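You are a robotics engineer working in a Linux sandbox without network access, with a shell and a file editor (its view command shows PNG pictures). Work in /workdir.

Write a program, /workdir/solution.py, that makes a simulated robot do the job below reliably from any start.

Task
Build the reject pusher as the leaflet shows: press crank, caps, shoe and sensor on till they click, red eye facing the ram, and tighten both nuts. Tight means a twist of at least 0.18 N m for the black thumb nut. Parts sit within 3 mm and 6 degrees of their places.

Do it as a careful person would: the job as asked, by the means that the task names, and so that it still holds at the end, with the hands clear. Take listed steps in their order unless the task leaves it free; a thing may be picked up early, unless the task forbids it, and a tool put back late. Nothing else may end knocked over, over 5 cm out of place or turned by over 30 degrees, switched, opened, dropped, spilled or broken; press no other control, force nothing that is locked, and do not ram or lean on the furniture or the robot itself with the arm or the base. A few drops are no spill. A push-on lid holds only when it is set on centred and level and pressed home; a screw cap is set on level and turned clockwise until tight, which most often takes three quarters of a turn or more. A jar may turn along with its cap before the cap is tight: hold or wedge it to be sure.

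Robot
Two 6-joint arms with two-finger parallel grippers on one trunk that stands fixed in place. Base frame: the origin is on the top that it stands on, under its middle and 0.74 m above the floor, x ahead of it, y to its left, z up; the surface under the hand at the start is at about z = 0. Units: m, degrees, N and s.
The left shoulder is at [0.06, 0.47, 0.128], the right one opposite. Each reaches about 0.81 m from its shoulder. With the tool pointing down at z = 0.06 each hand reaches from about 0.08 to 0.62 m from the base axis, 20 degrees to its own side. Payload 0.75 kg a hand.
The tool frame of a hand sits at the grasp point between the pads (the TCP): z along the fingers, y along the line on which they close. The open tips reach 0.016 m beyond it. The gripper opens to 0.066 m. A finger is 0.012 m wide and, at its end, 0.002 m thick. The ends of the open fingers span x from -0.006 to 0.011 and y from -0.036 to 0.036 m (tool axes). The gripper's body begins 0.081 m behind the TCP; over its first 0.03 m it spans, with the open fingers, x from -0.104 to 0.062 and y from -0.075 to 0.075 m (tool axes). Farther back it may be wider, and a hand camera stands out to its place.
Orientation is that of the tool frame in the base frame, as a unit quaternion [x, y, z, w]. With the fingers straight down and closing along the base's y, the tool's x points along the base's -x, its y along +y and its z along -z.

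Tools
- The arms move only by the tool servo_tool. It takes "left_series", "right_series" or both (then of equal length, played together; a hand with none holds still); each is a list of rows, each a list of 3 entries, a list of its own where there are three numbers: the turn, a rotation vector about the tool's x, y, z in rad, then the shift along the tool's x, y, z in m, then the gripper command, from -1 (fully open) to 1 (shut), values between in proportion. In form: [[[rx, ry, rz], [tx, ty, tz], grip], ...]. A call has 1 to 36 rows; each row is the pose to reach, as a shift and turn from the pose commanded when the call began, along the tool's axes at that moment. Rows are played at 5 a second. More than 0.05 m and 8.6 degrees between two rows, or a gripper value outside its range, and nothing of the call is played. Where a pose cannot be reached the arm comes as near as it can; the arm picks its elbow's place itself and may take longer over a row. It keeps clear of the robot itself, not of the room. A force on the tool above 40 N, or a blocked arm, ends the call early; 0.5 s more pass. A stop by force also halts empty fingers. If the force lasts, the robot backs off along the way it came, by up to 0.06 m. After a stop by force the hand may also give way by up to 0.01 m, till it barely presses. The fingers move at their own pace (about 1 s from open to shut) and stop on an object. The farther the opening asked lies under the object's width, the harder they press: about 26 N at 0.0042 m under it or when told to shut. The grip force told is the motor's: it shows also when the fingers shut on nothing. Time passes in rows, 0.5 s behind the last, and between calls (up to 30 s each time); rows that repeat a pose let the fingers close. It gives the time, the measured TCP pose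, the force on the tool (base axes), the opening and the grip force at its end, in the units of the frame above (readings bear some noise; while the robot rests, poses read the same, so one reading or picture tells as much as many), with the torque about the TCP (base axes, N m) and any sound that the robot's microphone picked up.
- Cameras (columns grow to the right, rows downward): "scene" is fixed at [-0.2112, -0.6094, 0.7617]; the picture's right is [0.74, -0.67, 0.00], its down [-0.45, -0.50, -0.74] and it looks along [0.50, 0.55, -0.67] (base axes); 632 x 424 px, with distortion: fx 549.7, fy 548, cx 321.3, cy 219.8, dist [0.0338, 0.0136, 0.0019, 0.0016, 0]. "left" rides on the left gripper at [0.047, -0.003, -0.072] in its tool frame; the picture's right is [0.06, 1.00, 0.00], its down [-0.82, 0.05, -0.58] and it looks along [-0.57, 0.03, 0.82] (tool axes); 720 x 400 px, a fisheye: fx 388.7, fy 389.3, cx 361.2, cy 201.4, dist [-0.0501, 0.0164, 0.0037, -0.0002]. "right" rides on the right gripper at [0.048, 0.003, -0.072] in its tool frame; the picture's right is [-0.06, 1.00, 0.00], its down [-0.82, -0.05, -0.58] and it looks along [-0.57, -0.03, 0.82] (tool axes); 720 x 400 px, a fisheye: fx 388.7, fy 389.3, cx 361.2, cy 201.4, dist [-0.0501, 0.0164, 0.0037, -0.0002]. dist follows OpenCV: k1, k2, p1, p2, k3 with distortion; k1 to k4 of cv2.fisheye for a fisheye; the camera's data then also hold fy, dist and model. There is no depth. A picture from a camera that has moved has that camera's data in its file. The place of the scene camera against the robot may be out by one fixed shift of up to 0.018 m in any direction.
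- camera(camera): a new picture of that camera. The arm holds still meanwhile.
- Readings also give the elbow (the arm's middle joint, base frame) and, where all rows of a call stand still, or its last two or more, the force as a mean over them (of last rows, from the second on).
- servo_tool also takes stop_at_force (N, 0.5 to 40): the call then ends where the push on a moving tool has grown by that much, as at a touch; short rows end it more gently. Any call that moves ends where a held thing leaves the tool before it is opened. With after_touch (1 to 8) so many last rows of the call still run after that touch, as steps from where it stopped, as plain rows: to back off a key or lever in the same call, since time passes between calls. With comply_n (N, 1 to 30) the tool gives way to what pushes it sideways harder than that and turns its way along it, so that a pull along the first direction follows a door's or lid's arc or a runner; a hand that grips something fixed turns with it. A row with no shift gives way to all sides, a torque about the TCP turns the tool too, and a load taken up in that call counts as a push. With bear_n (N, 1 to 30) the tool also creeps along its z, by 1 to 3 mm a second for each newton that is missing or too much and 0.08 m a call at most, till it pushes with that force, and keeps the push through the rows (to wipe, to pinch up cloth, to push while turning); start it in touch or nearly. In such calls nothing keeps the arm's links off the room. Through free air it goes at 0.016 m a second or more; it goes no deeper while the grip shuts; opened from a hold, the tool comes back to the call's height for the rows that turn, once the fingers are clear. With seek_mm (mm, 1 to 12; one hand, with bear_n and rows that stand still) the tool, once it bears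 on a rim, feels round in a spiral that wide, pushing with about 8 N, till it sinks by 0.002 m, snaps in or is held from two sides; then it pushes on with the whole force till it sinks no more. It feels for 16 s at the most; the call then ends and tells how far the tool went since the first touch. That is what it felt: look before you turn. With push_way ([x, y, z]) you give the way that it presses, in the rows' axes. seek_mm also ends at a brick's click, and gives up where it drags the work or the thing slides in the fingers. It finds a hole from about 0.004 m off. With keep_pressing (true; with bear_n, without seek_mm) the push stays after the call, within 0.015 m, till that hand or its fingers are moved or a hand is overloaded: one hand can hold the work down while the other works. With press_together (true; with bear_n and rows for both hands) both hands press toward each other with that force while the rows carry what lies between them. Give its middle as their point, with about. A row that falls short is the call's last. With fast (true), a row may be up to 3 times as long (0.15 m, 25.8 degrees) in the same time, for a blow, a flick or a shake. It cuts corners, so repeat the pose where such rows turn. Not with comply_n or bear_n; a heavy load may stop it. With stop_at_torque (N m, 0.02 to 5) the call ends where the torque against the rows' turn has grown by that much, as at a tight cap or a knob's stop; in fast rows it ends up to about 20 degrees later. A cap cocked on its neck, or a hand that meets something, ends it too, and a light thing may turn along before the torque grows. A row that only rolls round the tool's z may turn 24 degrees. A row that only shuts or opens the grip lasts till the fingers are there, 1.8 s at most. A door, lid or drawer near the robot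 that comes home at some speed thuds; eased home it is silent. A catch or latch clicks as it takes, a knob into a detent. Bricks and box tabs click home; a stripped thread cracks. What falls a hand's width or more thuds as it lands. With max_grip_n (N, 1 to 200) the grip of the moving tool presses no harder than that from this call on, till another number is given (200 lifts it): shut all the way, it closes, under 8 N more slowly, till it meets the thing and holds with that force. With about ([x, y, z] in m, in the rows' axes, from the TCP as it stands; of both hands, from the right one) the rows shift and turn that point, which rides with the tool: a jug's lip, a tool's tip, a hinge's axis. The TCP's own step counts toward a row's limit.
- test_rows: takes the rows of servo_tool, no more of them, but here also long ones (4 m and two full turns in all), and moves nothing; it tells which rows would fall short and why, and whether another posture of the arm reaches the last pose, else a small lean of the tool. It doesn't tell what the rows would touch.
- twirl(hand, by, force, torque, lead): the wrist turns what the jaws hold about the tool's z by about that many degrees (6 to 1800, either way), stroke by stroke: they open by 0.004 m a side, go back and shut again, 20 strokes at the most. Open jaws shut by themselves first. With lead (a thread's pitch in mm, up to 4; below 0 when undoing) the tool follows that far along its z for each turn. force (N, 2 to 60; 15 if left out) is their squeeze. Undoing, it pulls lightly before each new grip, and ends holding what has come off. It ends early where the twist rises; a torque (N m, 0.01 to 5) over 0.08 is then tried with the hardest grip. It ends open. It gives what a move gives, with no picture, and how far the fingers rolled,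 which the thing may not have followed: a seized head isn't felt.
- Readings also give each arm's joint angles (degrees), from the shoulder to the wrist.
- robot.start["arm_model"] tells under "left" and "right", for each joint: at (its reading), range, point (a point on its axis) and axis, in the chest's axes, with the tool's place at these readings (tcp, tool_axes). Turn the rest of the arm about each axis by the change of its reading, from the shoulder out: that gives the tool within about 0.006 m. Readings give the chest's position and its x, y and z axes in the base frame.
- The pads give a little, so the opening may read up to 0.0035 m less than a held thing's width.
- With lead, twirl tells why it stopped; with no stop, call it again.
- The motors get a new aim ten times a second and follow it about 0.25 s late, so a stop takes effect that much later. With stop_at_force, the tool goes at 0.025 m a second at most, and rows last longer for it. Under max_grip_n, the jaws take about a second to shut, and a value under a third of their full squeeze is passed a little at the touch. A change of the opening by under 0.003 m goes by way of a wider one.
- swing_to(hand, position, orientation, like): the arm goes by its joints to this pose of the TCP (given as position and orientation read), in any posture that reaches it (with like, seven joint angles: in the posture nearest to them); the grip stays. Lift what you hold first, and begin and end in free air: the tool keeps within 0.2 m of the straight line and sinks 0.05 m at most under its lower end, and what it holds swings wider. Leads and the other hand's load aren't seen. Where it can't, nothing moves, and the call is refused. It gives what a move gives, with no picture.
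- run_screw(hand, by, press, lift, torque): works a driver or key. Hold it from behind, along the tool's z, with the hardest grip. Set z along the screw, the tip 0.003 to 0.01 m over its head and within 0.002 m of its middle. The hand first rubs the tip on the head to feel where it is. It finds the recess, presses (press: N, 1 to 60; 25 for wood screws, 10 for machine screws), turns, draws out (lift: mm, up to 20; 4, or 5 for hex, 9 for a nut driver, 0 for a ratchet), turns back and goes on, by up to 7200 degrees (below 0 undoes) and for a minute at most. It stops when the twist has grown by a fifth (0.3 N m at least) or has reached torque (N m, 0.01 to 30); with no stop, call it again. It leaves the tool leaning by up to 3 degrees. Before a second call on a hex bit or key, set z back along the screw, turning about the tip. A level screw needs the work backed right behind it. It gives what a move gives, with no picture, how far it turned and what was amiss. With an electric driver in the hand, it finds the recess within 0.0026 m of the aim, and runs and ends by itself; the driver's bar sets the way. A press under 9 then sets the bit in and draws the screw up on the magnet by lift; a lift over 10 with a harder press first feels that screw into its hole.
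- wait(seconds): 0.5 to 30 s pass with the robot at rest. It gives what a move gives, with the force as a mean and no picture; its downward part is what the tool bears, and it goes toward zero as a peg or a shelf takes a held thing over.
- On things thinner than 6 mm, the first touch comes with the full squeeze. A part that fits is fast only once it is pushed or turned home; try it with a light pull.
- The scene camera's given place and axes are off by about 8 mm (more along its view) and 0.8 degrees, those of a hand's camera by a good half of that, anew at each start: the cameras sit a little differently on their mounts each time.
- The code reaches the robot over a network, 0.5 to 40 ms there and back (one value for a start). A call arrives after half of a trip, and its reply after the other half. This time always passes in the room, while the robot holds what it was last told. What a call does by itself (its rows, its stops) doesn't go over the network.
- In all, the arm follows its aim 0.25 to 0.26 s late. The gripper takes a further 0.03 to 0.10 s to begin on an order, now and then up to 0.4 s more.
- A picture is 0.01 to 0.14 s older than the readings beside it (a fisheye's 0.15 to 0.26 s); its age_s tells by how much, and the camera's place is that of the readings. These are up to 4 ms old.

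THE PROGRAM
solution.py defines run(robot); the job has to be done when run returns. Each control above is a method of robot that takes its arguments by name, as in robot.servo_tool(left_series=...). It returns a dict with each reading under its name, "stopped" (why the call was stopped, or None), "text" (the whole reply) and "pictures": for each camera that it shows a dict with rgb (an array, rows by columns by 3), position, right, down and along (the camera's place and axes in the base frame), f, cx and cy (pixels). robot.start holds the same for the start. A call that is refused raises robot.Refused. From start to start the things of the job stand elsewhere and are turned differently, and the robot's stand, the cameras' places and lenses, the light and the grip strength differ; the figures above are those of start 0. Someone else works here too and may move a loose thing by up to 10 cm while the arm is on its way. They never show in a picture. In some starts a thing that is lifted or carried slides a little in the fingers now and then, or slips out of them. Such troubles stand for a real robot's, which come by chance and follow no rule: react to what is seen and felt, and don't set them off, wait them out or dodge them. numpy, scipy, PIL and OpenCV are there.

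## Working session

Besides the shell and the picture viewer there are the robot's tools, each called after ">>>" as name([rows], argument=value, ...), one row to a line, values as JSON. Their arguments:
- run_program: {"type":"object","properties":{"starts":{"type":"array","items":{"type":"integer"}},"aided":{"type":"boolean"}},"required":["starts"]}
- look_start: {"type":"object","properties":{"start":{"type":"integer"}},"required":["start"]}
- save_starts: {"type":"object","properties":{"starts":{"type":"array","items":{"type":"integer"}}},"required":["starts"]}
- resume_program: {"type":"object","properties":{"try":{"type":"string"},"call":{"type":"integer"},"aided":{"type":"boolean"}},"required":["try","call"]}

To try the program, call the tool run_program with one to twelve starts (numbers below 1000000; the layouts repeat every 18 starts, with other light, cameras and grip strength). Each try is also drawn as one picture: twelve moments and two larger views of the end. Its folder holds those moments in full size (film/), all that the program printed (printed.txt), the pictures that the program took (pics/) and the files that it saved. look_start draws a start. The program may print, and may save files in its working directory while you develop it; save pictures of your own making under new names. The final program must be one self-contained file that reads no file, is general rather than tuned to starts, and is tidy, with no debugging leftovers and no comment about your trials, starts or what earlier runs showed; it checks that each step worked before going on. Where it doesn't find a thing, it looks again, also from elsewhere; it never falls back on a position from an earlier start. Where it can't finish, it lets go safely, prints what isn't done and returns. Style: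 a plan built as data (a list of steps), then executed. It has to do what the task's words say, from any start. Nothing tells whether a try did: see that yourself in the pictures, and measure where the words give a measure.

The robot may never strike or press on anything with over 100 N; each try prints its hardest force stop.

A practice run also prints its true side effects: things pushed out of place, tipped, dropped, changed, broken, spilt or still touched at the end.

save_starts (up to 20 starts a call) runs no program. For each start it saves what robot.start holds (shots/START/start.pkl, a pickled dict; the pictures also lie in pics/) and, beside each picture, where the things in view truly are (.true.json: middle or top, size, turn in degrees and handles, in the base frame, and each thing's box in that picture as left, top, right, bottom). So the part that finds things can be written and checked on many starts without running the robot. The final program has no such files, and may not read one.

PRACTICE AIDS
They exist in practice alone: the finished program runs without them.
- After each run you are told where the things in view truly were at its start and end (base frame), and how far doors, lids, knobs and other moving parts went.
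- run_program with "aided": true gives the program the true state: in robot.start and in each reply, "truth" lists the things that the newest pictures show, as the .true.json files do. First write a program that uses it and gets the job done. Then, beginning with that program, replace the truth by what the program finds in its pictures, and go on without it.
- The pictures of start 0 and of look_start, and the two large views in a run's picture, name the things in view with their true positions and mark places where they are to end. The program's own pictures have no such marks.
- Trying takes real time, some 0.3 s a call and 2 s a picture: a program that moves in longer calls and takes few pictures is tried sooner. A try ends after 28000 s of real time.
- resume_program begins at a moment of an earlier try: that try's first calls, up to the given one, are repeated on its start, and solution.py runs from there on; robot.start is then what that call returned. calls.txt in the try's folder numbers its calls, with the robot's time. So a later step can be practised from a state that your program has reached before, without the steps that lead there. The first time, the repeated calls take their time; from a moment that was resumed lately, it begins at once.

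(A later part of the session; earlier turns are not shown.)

```bash
cd /workdir && ls && wc -l src/*.py && cat mk.sh devlib.py
```

```text
base_poses.pkl
dev.py
dev0.py
devlib.py
ed.py
exp1.py
exp2.py
exp3.py
exp4.py
exp5.py
exp6.py
kin0.py
lib0.py
m_base.py
m_fing.py
m_kin.py
m_parts.py
m_parts2.py
mk.sh
mont.py
pics
rec.py
runs
shots
show_truth.py
sim.py
solution.py
src
start0
surv.py
t.py
t2.py
truthlib.py
v
   94 src/10_head.py
  120 src/20_shapes.py
   86 src/30_models.py
   75 src/35_parts.py
  271 src/40_view.py
  151 src/45_find.py
  225 src/50_arm.py
  173 src/60_plan.py
  176 src/70_bench.py
  188 src/80_work.py
   88 src/90_plan.py
 1647 total
#!/bin/bash
# mk.sh [state.pkl] : dev build
cd /workdir; cat src/*.py devlib.py > solution.py
[ -n "$1" ] && python -c "print('RESUME=%r'%open('$1','rb').read().hex())" >> solution.py
[ -n "$EXTRA" ] && echo "$EXTRA" >> solution.py
python -m py_compile solution.py && date


# ---- dev helpers
import pickle, time, sys, traceback
LOG=open('log.txt','w'); REC=[]; DEV={'calls':0,'t':0,'truth':{}}
np.set_printoptions(precision=1,suppress=True,linewidth=220)
def say(*a,**k): LOG.write(f"[{DEV['calls']}|{DEV['t']:.0f}s|p{len(REC)-1}] "+' '.join(map(str,a))+'\n'); LOG.flush()
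def print(*a): say('PRINT',*a)
def extra(r): return [l[:150] for l in r['text'].split('\n') if l and not l.startswith(('left_','right_','chest','time_s','hardest press','stops so far')) and 'joints allow' not in l]
def six(T): return untwist(T)*np.r_[[1/DEG]*3,[1000]*3]
def save(): pickle.dump(REC,open('log.pkl','wb'))
def sname(sh): return next((k for k,v in globals().items() if v is sh),'?')
def hook(owner,name,after=None,before=None):
    f=getattr(owner,name) if owner else globals()[name]
    def g(*a,**k):
        if before: before(*a,**k)
        r=f(*a,**k)
        if after: after(r,*a,**k)
        return r
    g.__name__=name
    setattr(owner,name,g) if owner else globals().__setitem__(name,g)
class Spy:
    def __init__(s,r): s.r=r; s.start=r.start; s.Refused=r.Refused
    def __getattr__(s,n):
        def f(**k):
            DEV['calls']+=1; r=getattr(s.r,n)(**k); DEV['t']=r.get('time_s') or DEV['t']
            if n=='camera': DEV['pic']=(DEV['calls'],k['camera'],{a:b for a,b in r['pictures'][k['camera']].items() if a!='rgb'},r.get('truth'))
            elif extra(r): say('  ~',*set(extra(r)))
            return r
        return f
def _look(v,a):
    c,side,pic,truth=DEV['pic']; v.idx=len(REC)
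    tag=[f.name for f in traceback.extract_stack() if f.name in('look_round','survey','inspect','pick_up','set_down','put_on','is_seated','lay_in','screw_down','check_all')]
    REC.append(dict(call=c,side=side,pic=pic,truth=truth,gains=a.gains,place=v.place,tool=a.tool,gap=a.gap,joints=a.joints,tag=tag[-1] if tag else '',fits=[]))
hook(Arm,'look',_look)
def solids(o): return [(sname(s),at) for s,at in o]
def _fit(f,shape,start,views,firm,reach=8,others=(),belief=None):
    who=sys._getframe(2).f_code.co_name
    if who in('sight','is_seated','lay_in'):
        REC[views[-1].idx]['fits'].append((sname(shape),f.at,f.score,start,solids(others))); say('   ',who,sname(shape),f'{f.score:.2f} n{f.count}',six(inverse(start)@f.at))
hook(None,'fit',_fit)
def _refit(f,shape,at,view,firm,span,others=()):
    REC[view.idx]['fits'].append((sname(shape),f.at,f.score,at,solids(others))); say('    refit',sname(shape),f'{f.score:.2f} n{f.count}',six(inverse(at)@f.at))
hook(None,'refit',_refit)
def _ident(f,shape,foot,views,span,others=(),yaw=0):
    if sys._getframe(2).f_code.co_name=='search': return
    for v in views: REC[v.idx]['fits'].append((sname(shape),f.at,f.score,None,solids(others)))
    if views: REC[views[-1].idx]['ident']=(sname(shape),foot,[v.idx for v in views],solids(others),yaw)
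    say('  identify',sname(shape),f'{f.score:.2f} marks {marked(shape,f.at,views):.2f} tilt {between(f.at[:3,2],Z)/DEG:.0f} yaw {heading(f.at[:3,0])/DEG:.0f}',carry(f.at,shape.middle)*1000,f'foot {carry(f.at,shape.points)[:,2].min()*1000:.1f}',len(views))
hook(None,'identify',_ident)
def _cal(r,b,shots):
    for a,j,v in shots: REC[v.idx]['place']=v.place; REC[v.idx]['tool']=v.place@inverse(a.mount)
    say('cal',*[a.offsets/DEG for a in b.arms],six(b.base)[2:5])
hook(Bench,'calibrate',_cal)
hook(Bench,'take_stock',lambda r,b,v: say('stock',*[f'{sname(i.shape)}{(carry(i.at,i.shape.middle)*1000).round().astype(int)}' for i in b.loose],len(b.boards),'boards; base',six(b.base)[2:5]))
hook(None,'pick_up',lambda r,b,i,m: say('  held',six(m.arm.load[1]@m.grip.at),'gap',m.arm.gap,m.arm.reading('gripper_force')),
     lambda b,i,m: say(' pick',m.arm.side,f'w{m.grip.width*1000:.0f} open{m.opening*1000:.0f} lean{m.grip.lean/DEG:.0f} cost{m.grip.cost:.1f}','q',m.arm.solve(i.at@m.grip.at)/DEG,'->','seat' if m.seat is not None else m.target[:3,3]*1000,m.arm.solve(m.target@m.grip.at)/DEG))
hook(Arm,'lower',lambda r,a,g: say('  lowered; left',(a.tool[:3,3]-g[:3,3])*1000,'F',a.reading('wrist_force')),lambda a,g: say('  lower from',(a.tool[:3,3]-g[:3,3])*1000))
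hook(Arm,'push',lambda r,a,F: F and say('  push',F,f'z {a.tool[2,3]*1000:.1f}',a.reading('wrist_force')))
hook(Arm,'roll',lambda r,a,ang,**k: a.grip>.9 and say('    roll',f'{a.joints[5]/DEG:.0f}',r,a.tool[:3,3]*1000,a.reading('wrist_force'),a.reading('torque')[2],a.gap))
def _state(robot,bench,action,name):
    say('STEP',name,f'cpu {time.process_time():.0f}'); save()
    st=dict(arms=[{k:v for k,v in a.__dict__.items() if k not in('robot','reply','load')} for a in bench.arms],base=bench.base,mounted=bench.mounted,boards=[at for s,at in bench.boards],
            leaflet=[(s.most[1]*2000,at) for s,at in bench.leaflet],loose=[(sname(i.shape),i.at) for i in bench.loose],name=name,replies=[{k:v for k,v in a.reply.items() if k not in('pictures','truth')} for a in bench.arms])
    pickle.dump(st,open(f"state_{DEV['calls']}.pkl",'wb'))
hook(None,'attempt',None,_state)
RESUME=None
def _init(r,b,robot):
    if RESUME:
        st=pickle.loads(bytes.fromhex(RESUME))
        for a,d,rep in zip(b.arms,st['arms'],st['replies']): a.__dict__.update(d); a.reply=rep
        b.base,b.mounted,b.boards=st['base'],st['mounted'],[(BOARD,at) for at in st['boards']]
        b.leaflet=[(leaflet(w),at) for w,at in st['leaflet']]; b.loose=[Loose(globals()[n],at) for n,at in st['loose']]
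        del PLAN[:[s[1] for s in PLAN].index(st['name'])]
hook(Bench,'__init__',_init)
_run=run
def run(robot):
    try: _run(Spy(robot))
    except Exception: say('CRASH',traceback.format_exc()[-900:])
    say('END',f'cpu {time.process_time():.0f}'); save()
```

```bash
cd /workdir && cat src/10_head.py src/20_shapes.py src/30_models.py src/35_parts.py
```

```text
"""Builds the reject pusher as its leaflet shows.

The hand cameras find the base and the parts by fitting edge models of them. Each part is
picked up (stood up or passed to the other hand first where need be), lined up with its seat
by sight, pressed or screwed home, and checked. PLAN, near the end, lists the steps.
Lengths are in metres and angles in radians, except in the drawings of the parts (mm).
"""
from collections import Counter
from dataclasses import dataclass, field
from functools import cache, cached_property
from itertools import combinations, pairwise, product

import cv2
import numpy as np
from numpy.linalg import norm
from scipy.linalg import block_diag
from scipy.optimize import least_squares
from scipy.spatial.transform import Rotation

MM = 0.001
DEG = np.pi / 180
X, Y, Z = np.eye(3)


class Setback(Exception):
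    """A step went wrong, and may be tried again."""


# ---------------------------------------------------------------- poses (4 x 4 matrices)

def pose(axes=np.eye(3), origin=(0, 0, 0)):
    result = np.eye(4)
    result[:3, :3], result[:3, 3] = axes, origin
    return result


def shift(vector):
    return pose(origin=vector)


def turn(vector):
    return pose(cv2.Rodrigues(np.asarray(vector, float))[0])


def inverse(p):
    return pose(p[:3, :3].T, -p[:3, :3].T @ p[:3, 3])


def carry(p, points):
    return np.asarray(points) @ p[:3, :3].T + p[:3, 3]


def twist(six):
    """The pose of a rotation vector followed by a position."""
    return shift(six[3:]) @ turn(six[:3])


def untwist(p):
    return np.r_[Rotation.from_matrix(p[:3, :3]).as_rotvec(), p[:3, 3]]


def unit(v):
    return v / (norm(v, axis=-1, keepdims=True) + 1e-12)


def turned(p, vector, about=None):
    """p turned about one of the outer frame's directions, through its origin or a given point."""
    about = p[:3, 3] if about is None else about
    return shift(about) @ turn(vector) @ shift(-about) @ p


def swing(a, b):
    """The shortest rotation vector that takes direction a to direction b."""
    axis = np.cross(a, b)
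    return unit(axis) * np.arctan2(norm(axis), np.dot(a, b))


def between(a, b):
    """The angle between two directions."""
    return norm(swing(a, b)) if np.dot(unit(a), unit(b)) > -0.999 else np.pi


def heading(v):
    return np.arctan2(v[1], v[0])


def wrap(angle):
    return (angle + np.pi) % (2 * np.pi) - np.pi


def ramp(value, zero, one):
    return np.clip((value - zero) / (one - zero), 0, 1)


# ---------------------------------------------------------------- edge models

def circle(x, y, radius, corners=32):
    angles = np.arange(corners) * 2 * np.pi / corners
    return np.c_[x + radius * np.cos(angles), y + radius * np.sin(angles)]


def oblong(x0, x1, y0, y1):
    (x0, x1), (y0, y1) = sorted([x0, x1]), sorted([y0, y1])
    return np.array([[x0, y0], [x1, y0], [x1, y1], [x0, y1]], float)


def ring(outline, height):
    return np.c_[outline, np.full(len(outline), height)]


@dataclass
class Prism:
    """An anticlockwise outline raised from one height to another (mm)."""
    outline: np.ndarray
    low: float
    high: float
    paint: str
    holes: tuple = ()
    top: np.ndarray = None  # the upper outline, where it tapers
    pieces: tuple = ()      # its convex pieces, where the outline is not convex
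    bevel: float = 0.0      # the radius to which its square edges are rounded
    foot: bool = True       # whether its lower rim shows as an edge
    crown: bool = True      # whether its upper rim does

    def walls(self, outline, stride=1):
        """The lower and the upper corners, and the normal of the wall that follows each."""
        lower = ring(outline, self.low)[::stride]
        upper = ring(outline if self.top is None else self.top, self.high)[::stride]
        return lower, upper, unit(np.cross(np.roll(lower, -1, 0) - lower, upper - lower))

    def edges(self, spacing):
        """Rows of point, direction, the normals of both faces, and whether the edge is rounded."""
        rows = []

        def add(a, b, first, second, rounded=False):
            count = max(1, int(norm(b - a) / spacing + 0.43))
            for share in (np.arange(count) + 0.5) / count:
                rows.append(np.r_[(a + share * (b - a)) * MM, unit(b - a), first, second, rounded])

        lower, upper, normals = self.walls(self.outline)
        for k in range(len(lower)):
            add(lower[k], upper[k], normals[k - 1], normals[k], len(lower) > 8)
            if self.crown:
                add(upper[k - 1], upper[k], normals[k - 1], Z)
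            if self.foot:
                add(lower[k - 1], lower[k], normals[k - 1], -Z)
        for hole in self.holes:
            lower, upper = ring(hole, self.low), ring(hole, self.high)
            for k in range(len(hole)):
                if self.crown:
                    add(upper[k - 1], upper[k], Z, Z)
                if self.foot:
                    add(lower[k], lower[k - 1], -Z, -Z)
        return np.array(rows)

    def hulls(self):
        """Each convex piece as planes (normal, distance)."""
        for piece in self.pieces or [self.outline]:
            lower, _, normals = self.walls(piece, max(1, len(piece) // 16))
            walls = np.c_[normals, np.sum(lower * normals, 1) * MM]
            yield np.vstack([walls, [0, 0, 1, self.high * MM], [0, 0, -1, -self.low * MM]])


@dataclass
class Mark:
    """A round patch unlike the face around it, which tells how a part lies (mm)."""
    centre: tuple
    normal: np.ndarray
    radii: tuple  # of a circle on the patch and of one around it


class Shape:
    """A rigid thing made of prisms. Its rests are the directions in it that may point up."""

    def __init__(self, *prisms, spacing=2.0, marks=(), rests=(Z,)):
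        self.prisms, self.marks, self.rests = prisms, marks, rests
        self.paint = prisms[0].paint
        rows = [prism.edges(spacing) for prism in prisms]
        self.paints = np.concatenate([[p.paint] * len(r) for p, r in zip(prisms, rows)])
        self.owners = np.concatenate([[k] * len(r) for k, r in enumerate(rows)])
        rows = np.vstack(rows)
        self.points, self.ways, self.first, self.second = np.split(rows[:, :12], 4, 1)
        self.rounded = rows[:, 12] > 0
        self.rims = np.all(self.first == self.second, 1)
        square = np.abs(np.sum(self.first * self.second, 1)) < 0.1
        self.bevels = np.array([prism.bevel * MM for prism in prisms])[self.owners] * square
        hulls = [hull for prism in prisms for hull in prism.hulls()]
        self.planes = np.vstack(hulls)
        self.starts = np.cumsum([0] + [len(hull) for hull in hulls[:-1]])
        self.least, self.most = self.points.min(0), self.points.max(0)
        self.middle = (self.least + self.most) / 2
        self.radius = norm(self.points - self.middle, axis=1).max()

    def laid(self, up, yaw, foot):
        """Its pose with that direction up and its middle over a point at the height of its foot."""
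        at = turn(Z * yaw) @ turn(swing(up + 1e-9 * X, Z))
        return shift(foot - np.r_[carry(at, self.middle)[:2], carry(at, self.points)[:, 2].min()]) @ at

    def hides(self, eye, points):
        """Which points lie behind the shape as seen from the eye (all in its own frame)."""
        rays = points - eye
        room = self.planes[:, 3] - 0.1 * MM - self.planes[:, :3] @ eye
        rate = rays @ self.planes[:, :3].T + 1e-12
        at = room / rate
        enter = np.maximum.reduceat(np.where(rate < 0, at, 0), self.starts, 1)
        leave = np.minimum.reduceat(np.where(rate > 0, at, np.inf), self.starts, 1)
        return np.any((enter < leave) & (enter < 1), 1)

    def gap(self, points):
        """About how far the points lie outside the shape (in its own frame)."""
        outside = points @ self.planes[:, :3].T - self.planes[:, 3]
        return np.maximum.reduceat(outside, self.starts, 1).min(1)


# ---------------------------------------------------------------- drawings (mm)

def dee(x, radius, flat):
    return np.maximum(circle(x, 0, radius, 16), [-np.inf, -flat])


def cheek(x0, x1, y0, y1, high):
    """A white block beside the ram, with a lead-in on its inner side."""
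    outline = oblong(x0, x1, y0, y1)
    return (Prism(outline, 14, high - 2.5, 'white', crown=False),
            Prism(outline, high - 2.5, high, 'white', top=oblong(x0, x1, y0 + np.sign(y0) * 1.8, y1), foot=False))


BASE = Shape(
    Prism(oblong(-140, 140, -60, 60), 3.5, 14, 'plate', bevel=1),
    Prism(oblong(-27.6, 100.25, -12.35, 12.35), 14, 27.9, 'white'),
    Prism(oblong(-105.95, -60.15, -16, 16), 14, 35.2, 'steel', bevel=1.5),
    Prism(dee(-75, 3.85, 2.7), 35.2, 47.2, 'steel', foot=False),
    Prism(oblong(-33.2, -6.55, 30.9, 51.4), 14, 26.25, 'black', holes=(oblong(-30.2, -9.55, 33.9, 48.4),)),
    *[prism for side in (-1, 1) for prism in (
        *cheek(-7.85, 8.25, 12.7 * side, 20.1 * side, 39.1),
        *cheek(47.3, 77.45, 12.7 * side, 45.15 * side, 48.6),
        Prism(circle(62.45, 31.05 * side, 2.9, 16), 48.6, 66.7, 'steel', foot=False))],
    spacing=2.5)
ANY_TILT = [X * np.sin(tilt) + Z * np.cos(tilt) for tilt in np.linspace(0, np.pi, 7)]
SENSOR = Shape(Prism(oblong(-10, 10, -7, 7), 0, 31.8, 'blue', bevel=1),
               spacing=1, rests=(Z, X, -X, Y, -Y, -Z),
               marks=(Mark((5, 0, 32.6), Z, (0.7, 3.6)), Mark((0, -7.5, 22), -Y, (2, 7))))
CRANK = Shape(Prism(circle(0, 0, 30, 128), 0, 12, 'pink', holes=(dee(0, 4.1, 2.6),)),
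              Prism(circle(0, 20, 3.95, 16), 12, 27.7, 'steel'),
              spacing=1.5, rests=(Z, -Y, unit(0.3 * Y - Z)), marks=(Mark((0, 20, 13), Z, (2, 8)),))
RAM = Shape(Prism(oblong(-67, 67, -12.05, 12.05), 0, 19.8, 'green', bevel=1.1),
            Prism(circle(-55, 0, 3.95, 16), 19.8, 35.8, 'steel'),
            Prism(oblong(49.1, 59.1, -5, 5), 19.8, 35.9, 'green', bevel=1, foot=False),
            spacing=1.2, rests=(Z, Y, -Y), marks=(Mark((-55, 0, 21), Z, (2, 8)),))
BRIDGE = Shape(Prism(oblong(-15.05, 15.05, -45, 45), 0, 10, 'white', bevel=0.5,
                     holes=(circle(0, -31, 3.5), circle(0, 31, 3.5))),
               spacing=1.2, rests=(Z, X), marks=(Mark((0, -31, 10), Z, (1.5, 7)), Mark((0, 31, 10), Z, (1.5, 7))))
NUT = Shape(Prism(circle(0, 0, 13, 12), 5.1, 15.2, 'black', holes=(circle(0, 0, 3.1, 12),)),
            Prism(circle(0, 0, 7.3, 12), 0, 5.1, 'steel', holes=(circle(0, 0, 3.1, 12),), crown=False),
            spacing=1, rests=ANY_TILT, marks=(Mark((0, 0, 0), -Z, (5.2, 10)),))
LINK = Shape(Prism(oblong(-50, 50, -9, 9), 0, 8, 'purple', bevel=0.5,
                   holes=(circle(-40, 0, 4.5), circle(40, 0, 4.5))),
             spacing=1.2, rests=(Z, Y))
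CAP = Shape(Prism(circle(0, 0, 9, 48), 0, 12.4, 'yellow', holes=(circle(0, 0, 4.1, 24),), crown=False),
            Prism(circle(0, 0, 9, 48), 12, 13, 'yellow', bevel=0.7, foot=False),
            spacing=1, rests=ANY_TILT, marks=(Mark((0, 0, 0), -Z, (2, 6.5)),))
SHOE_OUTLINE = np.array([(-19, -26), (19, -26), (19, -21), (4.15, 0), (19, 21), (19, 26), (-19, 26)])
SHOE = Shape(Prism(SHOE_OUTLINE, 0, 20, 'pink', holes=(oblong(-12.25, -1.75, -5.25, 5.25),),
                   pieces=(SHOE_OUTLINE[:4], SHOE_OUTLINE[3:], oblong(-19, 4.15, -26, 26))),
             spacing=1.2, rests=(Z, X, -X, Y))
BOARD = Shape(Prism(oblong(-105, 105, -85, 85), 0, 8, 'wood', foot=False), spacing=5)
MOTOR = Shape(Prism(oblong(-138, -105, -12.5, 12.5), 14, 38, 'steel'), spacing=4)
MAST = Shape(Prism(circle(0, 0, 52, 16), 0, 45, 'steel'), Prism(circle(0, 0, 42, 16), 45, 110, 'black'),
             Prism(circle(0, 0, 25, 16), 110, 400, 'blue'), spacing=15)
ARM_FOOT = Shape(Prism(circle(0, 0, 105, 16), 0, 20, 'black'), Prism(circle(0, 0, 76, 16), 20, 160, 'black'),
                 spacing=15)


def leaflet(width):
    sides = -width / 2, width / 2
    return Shape(Prism(oblong(-3, 193, *sides), 0, 270, 'white', top=oblong(122, 145, *sides)), spacing=10)


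@cache
def fingers(gap):
    """The tapering ends of both fingers in the tool frame, at an opening in mm."""
    return Shape(*[Prism(oblong(-18.2, 17.7, side * (gap / 2 + 4.65), side * (gap / 2 + 23)), -30.8, 15.8, 'black',
                         top=oblong(-1.3, 8.7, side * gap / 2, side * (gap / 2 + 1.6)), foot=False)
                   for side in (-1, 1)], spacing=1.5)


@cache
def knuckles(gap):
    return Shape(*[Prism(oblong(-wide, wide, side * (gap / 2 + 4.65), side * (gap / 2 + 24)), low, high, 'black',
                         top=oblong(-slim, slim, side * (gap / 2 + 4.65), side * (gap / 2 + 24)))
                   for side in (-1, 1) for wide, slim, low, high in ((27, 20, -40, -30.8), (27, 27, -81, -40))],
                 spacing=6)


PALM = Shape(Prism(oblong(-27, 27, -75, 75), -111, -81, 'black'),
             Prism(oblong(27, 62, -12, 12), -90, -72, 'black', top=oblong(27, 52, -12, 12)),
             Prism(oblong(-108, -27, -28, 28), -140, -83, 'black', top=oblong(-100, -27, -28, 28)),
             Prism(oblong(-38, 38, -38, 38), -240, -111, 'black'), spacing=12)


# ---------------------------------------------------------------- the parts and their seats

PAD = np.array([3.5, 0, 12]) * MM  # the point of the tool that takes hold, near the fingertips
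ALL_ROUND = range(0, 360, 15)


@dataclass
class Pinch:
    """A place to take a part: a point (mm), the headings of the hand (degrees) and the width (mm)."""
    point: tuple
    headings: tuple
    width: float
    spare: bool = False  # good only for moving the part to a better spot


@dataclass
class Grip:
    at: np.ndarray  # the tool in the part's frame
    width: float
    lean: float
    spare: bool
    cost: float


@dataclass(eq=False)
class Part:
    name: str
    shape: Shape
    seat: np.ndarray              # its pose on the base when mounted
    entry: float                  # how far above the seat it first meets its pins or walls
    pinches: tuple
    twins: tuple = (0,)           # the turns (degrees) that leave it the same
    holes: tuple = ((0, 0, 0),)   # its points that have to be lined up (mm)
    carriers: tuple = ()          # the part that each hole goes on, unless that is the base
    turns: bool = False           # whether it is held on its axis, to be turned

    @cached_property
    def grips(self):
        pad = PAD * [not self.turns, 1, 1]
        return [Grip(shift(np.array(pinch.point) * MM + Z * rise * MM) @ turn(Z * way * DEG) @ turn(Y * lean * DEG)
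                     @ DOWN @ shift(-(PAD if lean else pad)), pinch.width * MM, abs(lean) * DEG,
                     pinch.spare or abs(lean) > (0 if self.turns else 30), 0.3 * rise + 0.25 * rank)
                for rank, pinch in enumerate(self.pinches)
                for way, lean, rise in product(pinch.headings, range(-90, 91, 15), (0, 2.5))]


def seat(x, y, z, yaw=0.0):
    return shift(np.array([x, y, z]) * MM) @ turn(Z * yaw * DEG)


ALONG, ACROSS = (0, 180), (90, 270)
PARTS = {part.name: part for part in (
    Part('sensor', SENSOR, seat(-19.9, 41.15, 18), 8.2 * MM,
         (Pinch((0, 0, 22), ALONG, 14.5), Pinch((0, 0, 22), ACROSS, 20)), holes=((-10, 0, 0), (10, 0, 0))),
    Part('crank', CRANK, seat(-75, 0, 36), 11.2 * MM,
         (Pinch((0, 0, 6.5), ALL_ROUND, 60), Pinch((0, 20, 19), ALL_ROUND[::2], 8, spare=True))),
    Part('ram', RAM, seat(57.46, 0, 28), 20.5 * MM,
         (Pinch((-30, 0, 10), ALONG, 24), Pinch((0, 0, 10), ALONG, 24, spare=True),
          Pinch((35, 0, 10), ALONG, 24, spare=True), Pinch((54.1, 0, 29), ACROSS, 10, spare=True),
          Pinch((-55, 0, 29), ACROSS, 8, spare=True)), holes=((-55, 0, 0), (10, 0, 0))),
    Part('bridge', BRIDGE, seat(62.45, 0, 48.5), 18.1 * MM,
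         (Pinch((0, 0, 6.5), ACROSS, 30), Pinch((0, -25, 6.5), ACROSS, 30, spare=True),
          Pinch((0, 25, 6.5), ACROSS, 30, spare=True)), ALONG, ((0, -31, 0), (0, 31, 0))),
    *[Part(name, NUT, seat(62.45, y, 58.4), 8.2 * MM, (Pinch((0, 0, 9), ALL_ROUND, 25.5),), ALL_ROUND[::2], turns=True)
      for name, y in (('first nut', 31.05), ('second nut', -31.05))],
    Part('link', LINK, seat(-36.27, 10, 48, -14.48), 16 * MM,
         (Pinch((0, 0, 5), ALONG, 18),), ALONG, ((-40, 0, 0), (40, 0, 0)), ('crank', 'ram')),
    *[Part(f'{carrier} cap', CAP, seat(x, y, 56.5), 7.5 * MM, (Pinch((0, 0, 7), ALL_ROUND, 18),), ALL_ROUND[::2],
           carriers=(carrier,))
      for carrier, x, y in (('crank', -75, 20), ('ram', 2.46, 0))],
    Part('shoe', SHOE, seat(118.56, 0, 48), 16 * MM,
         (Pinch((-7, 0, 11), ALONG, 52), Pinch((-5.5, 0, 11), ACROSS, 27, spare=True)),
         holes=((-7, 0, 0),), carriers=('ram',)))}
```

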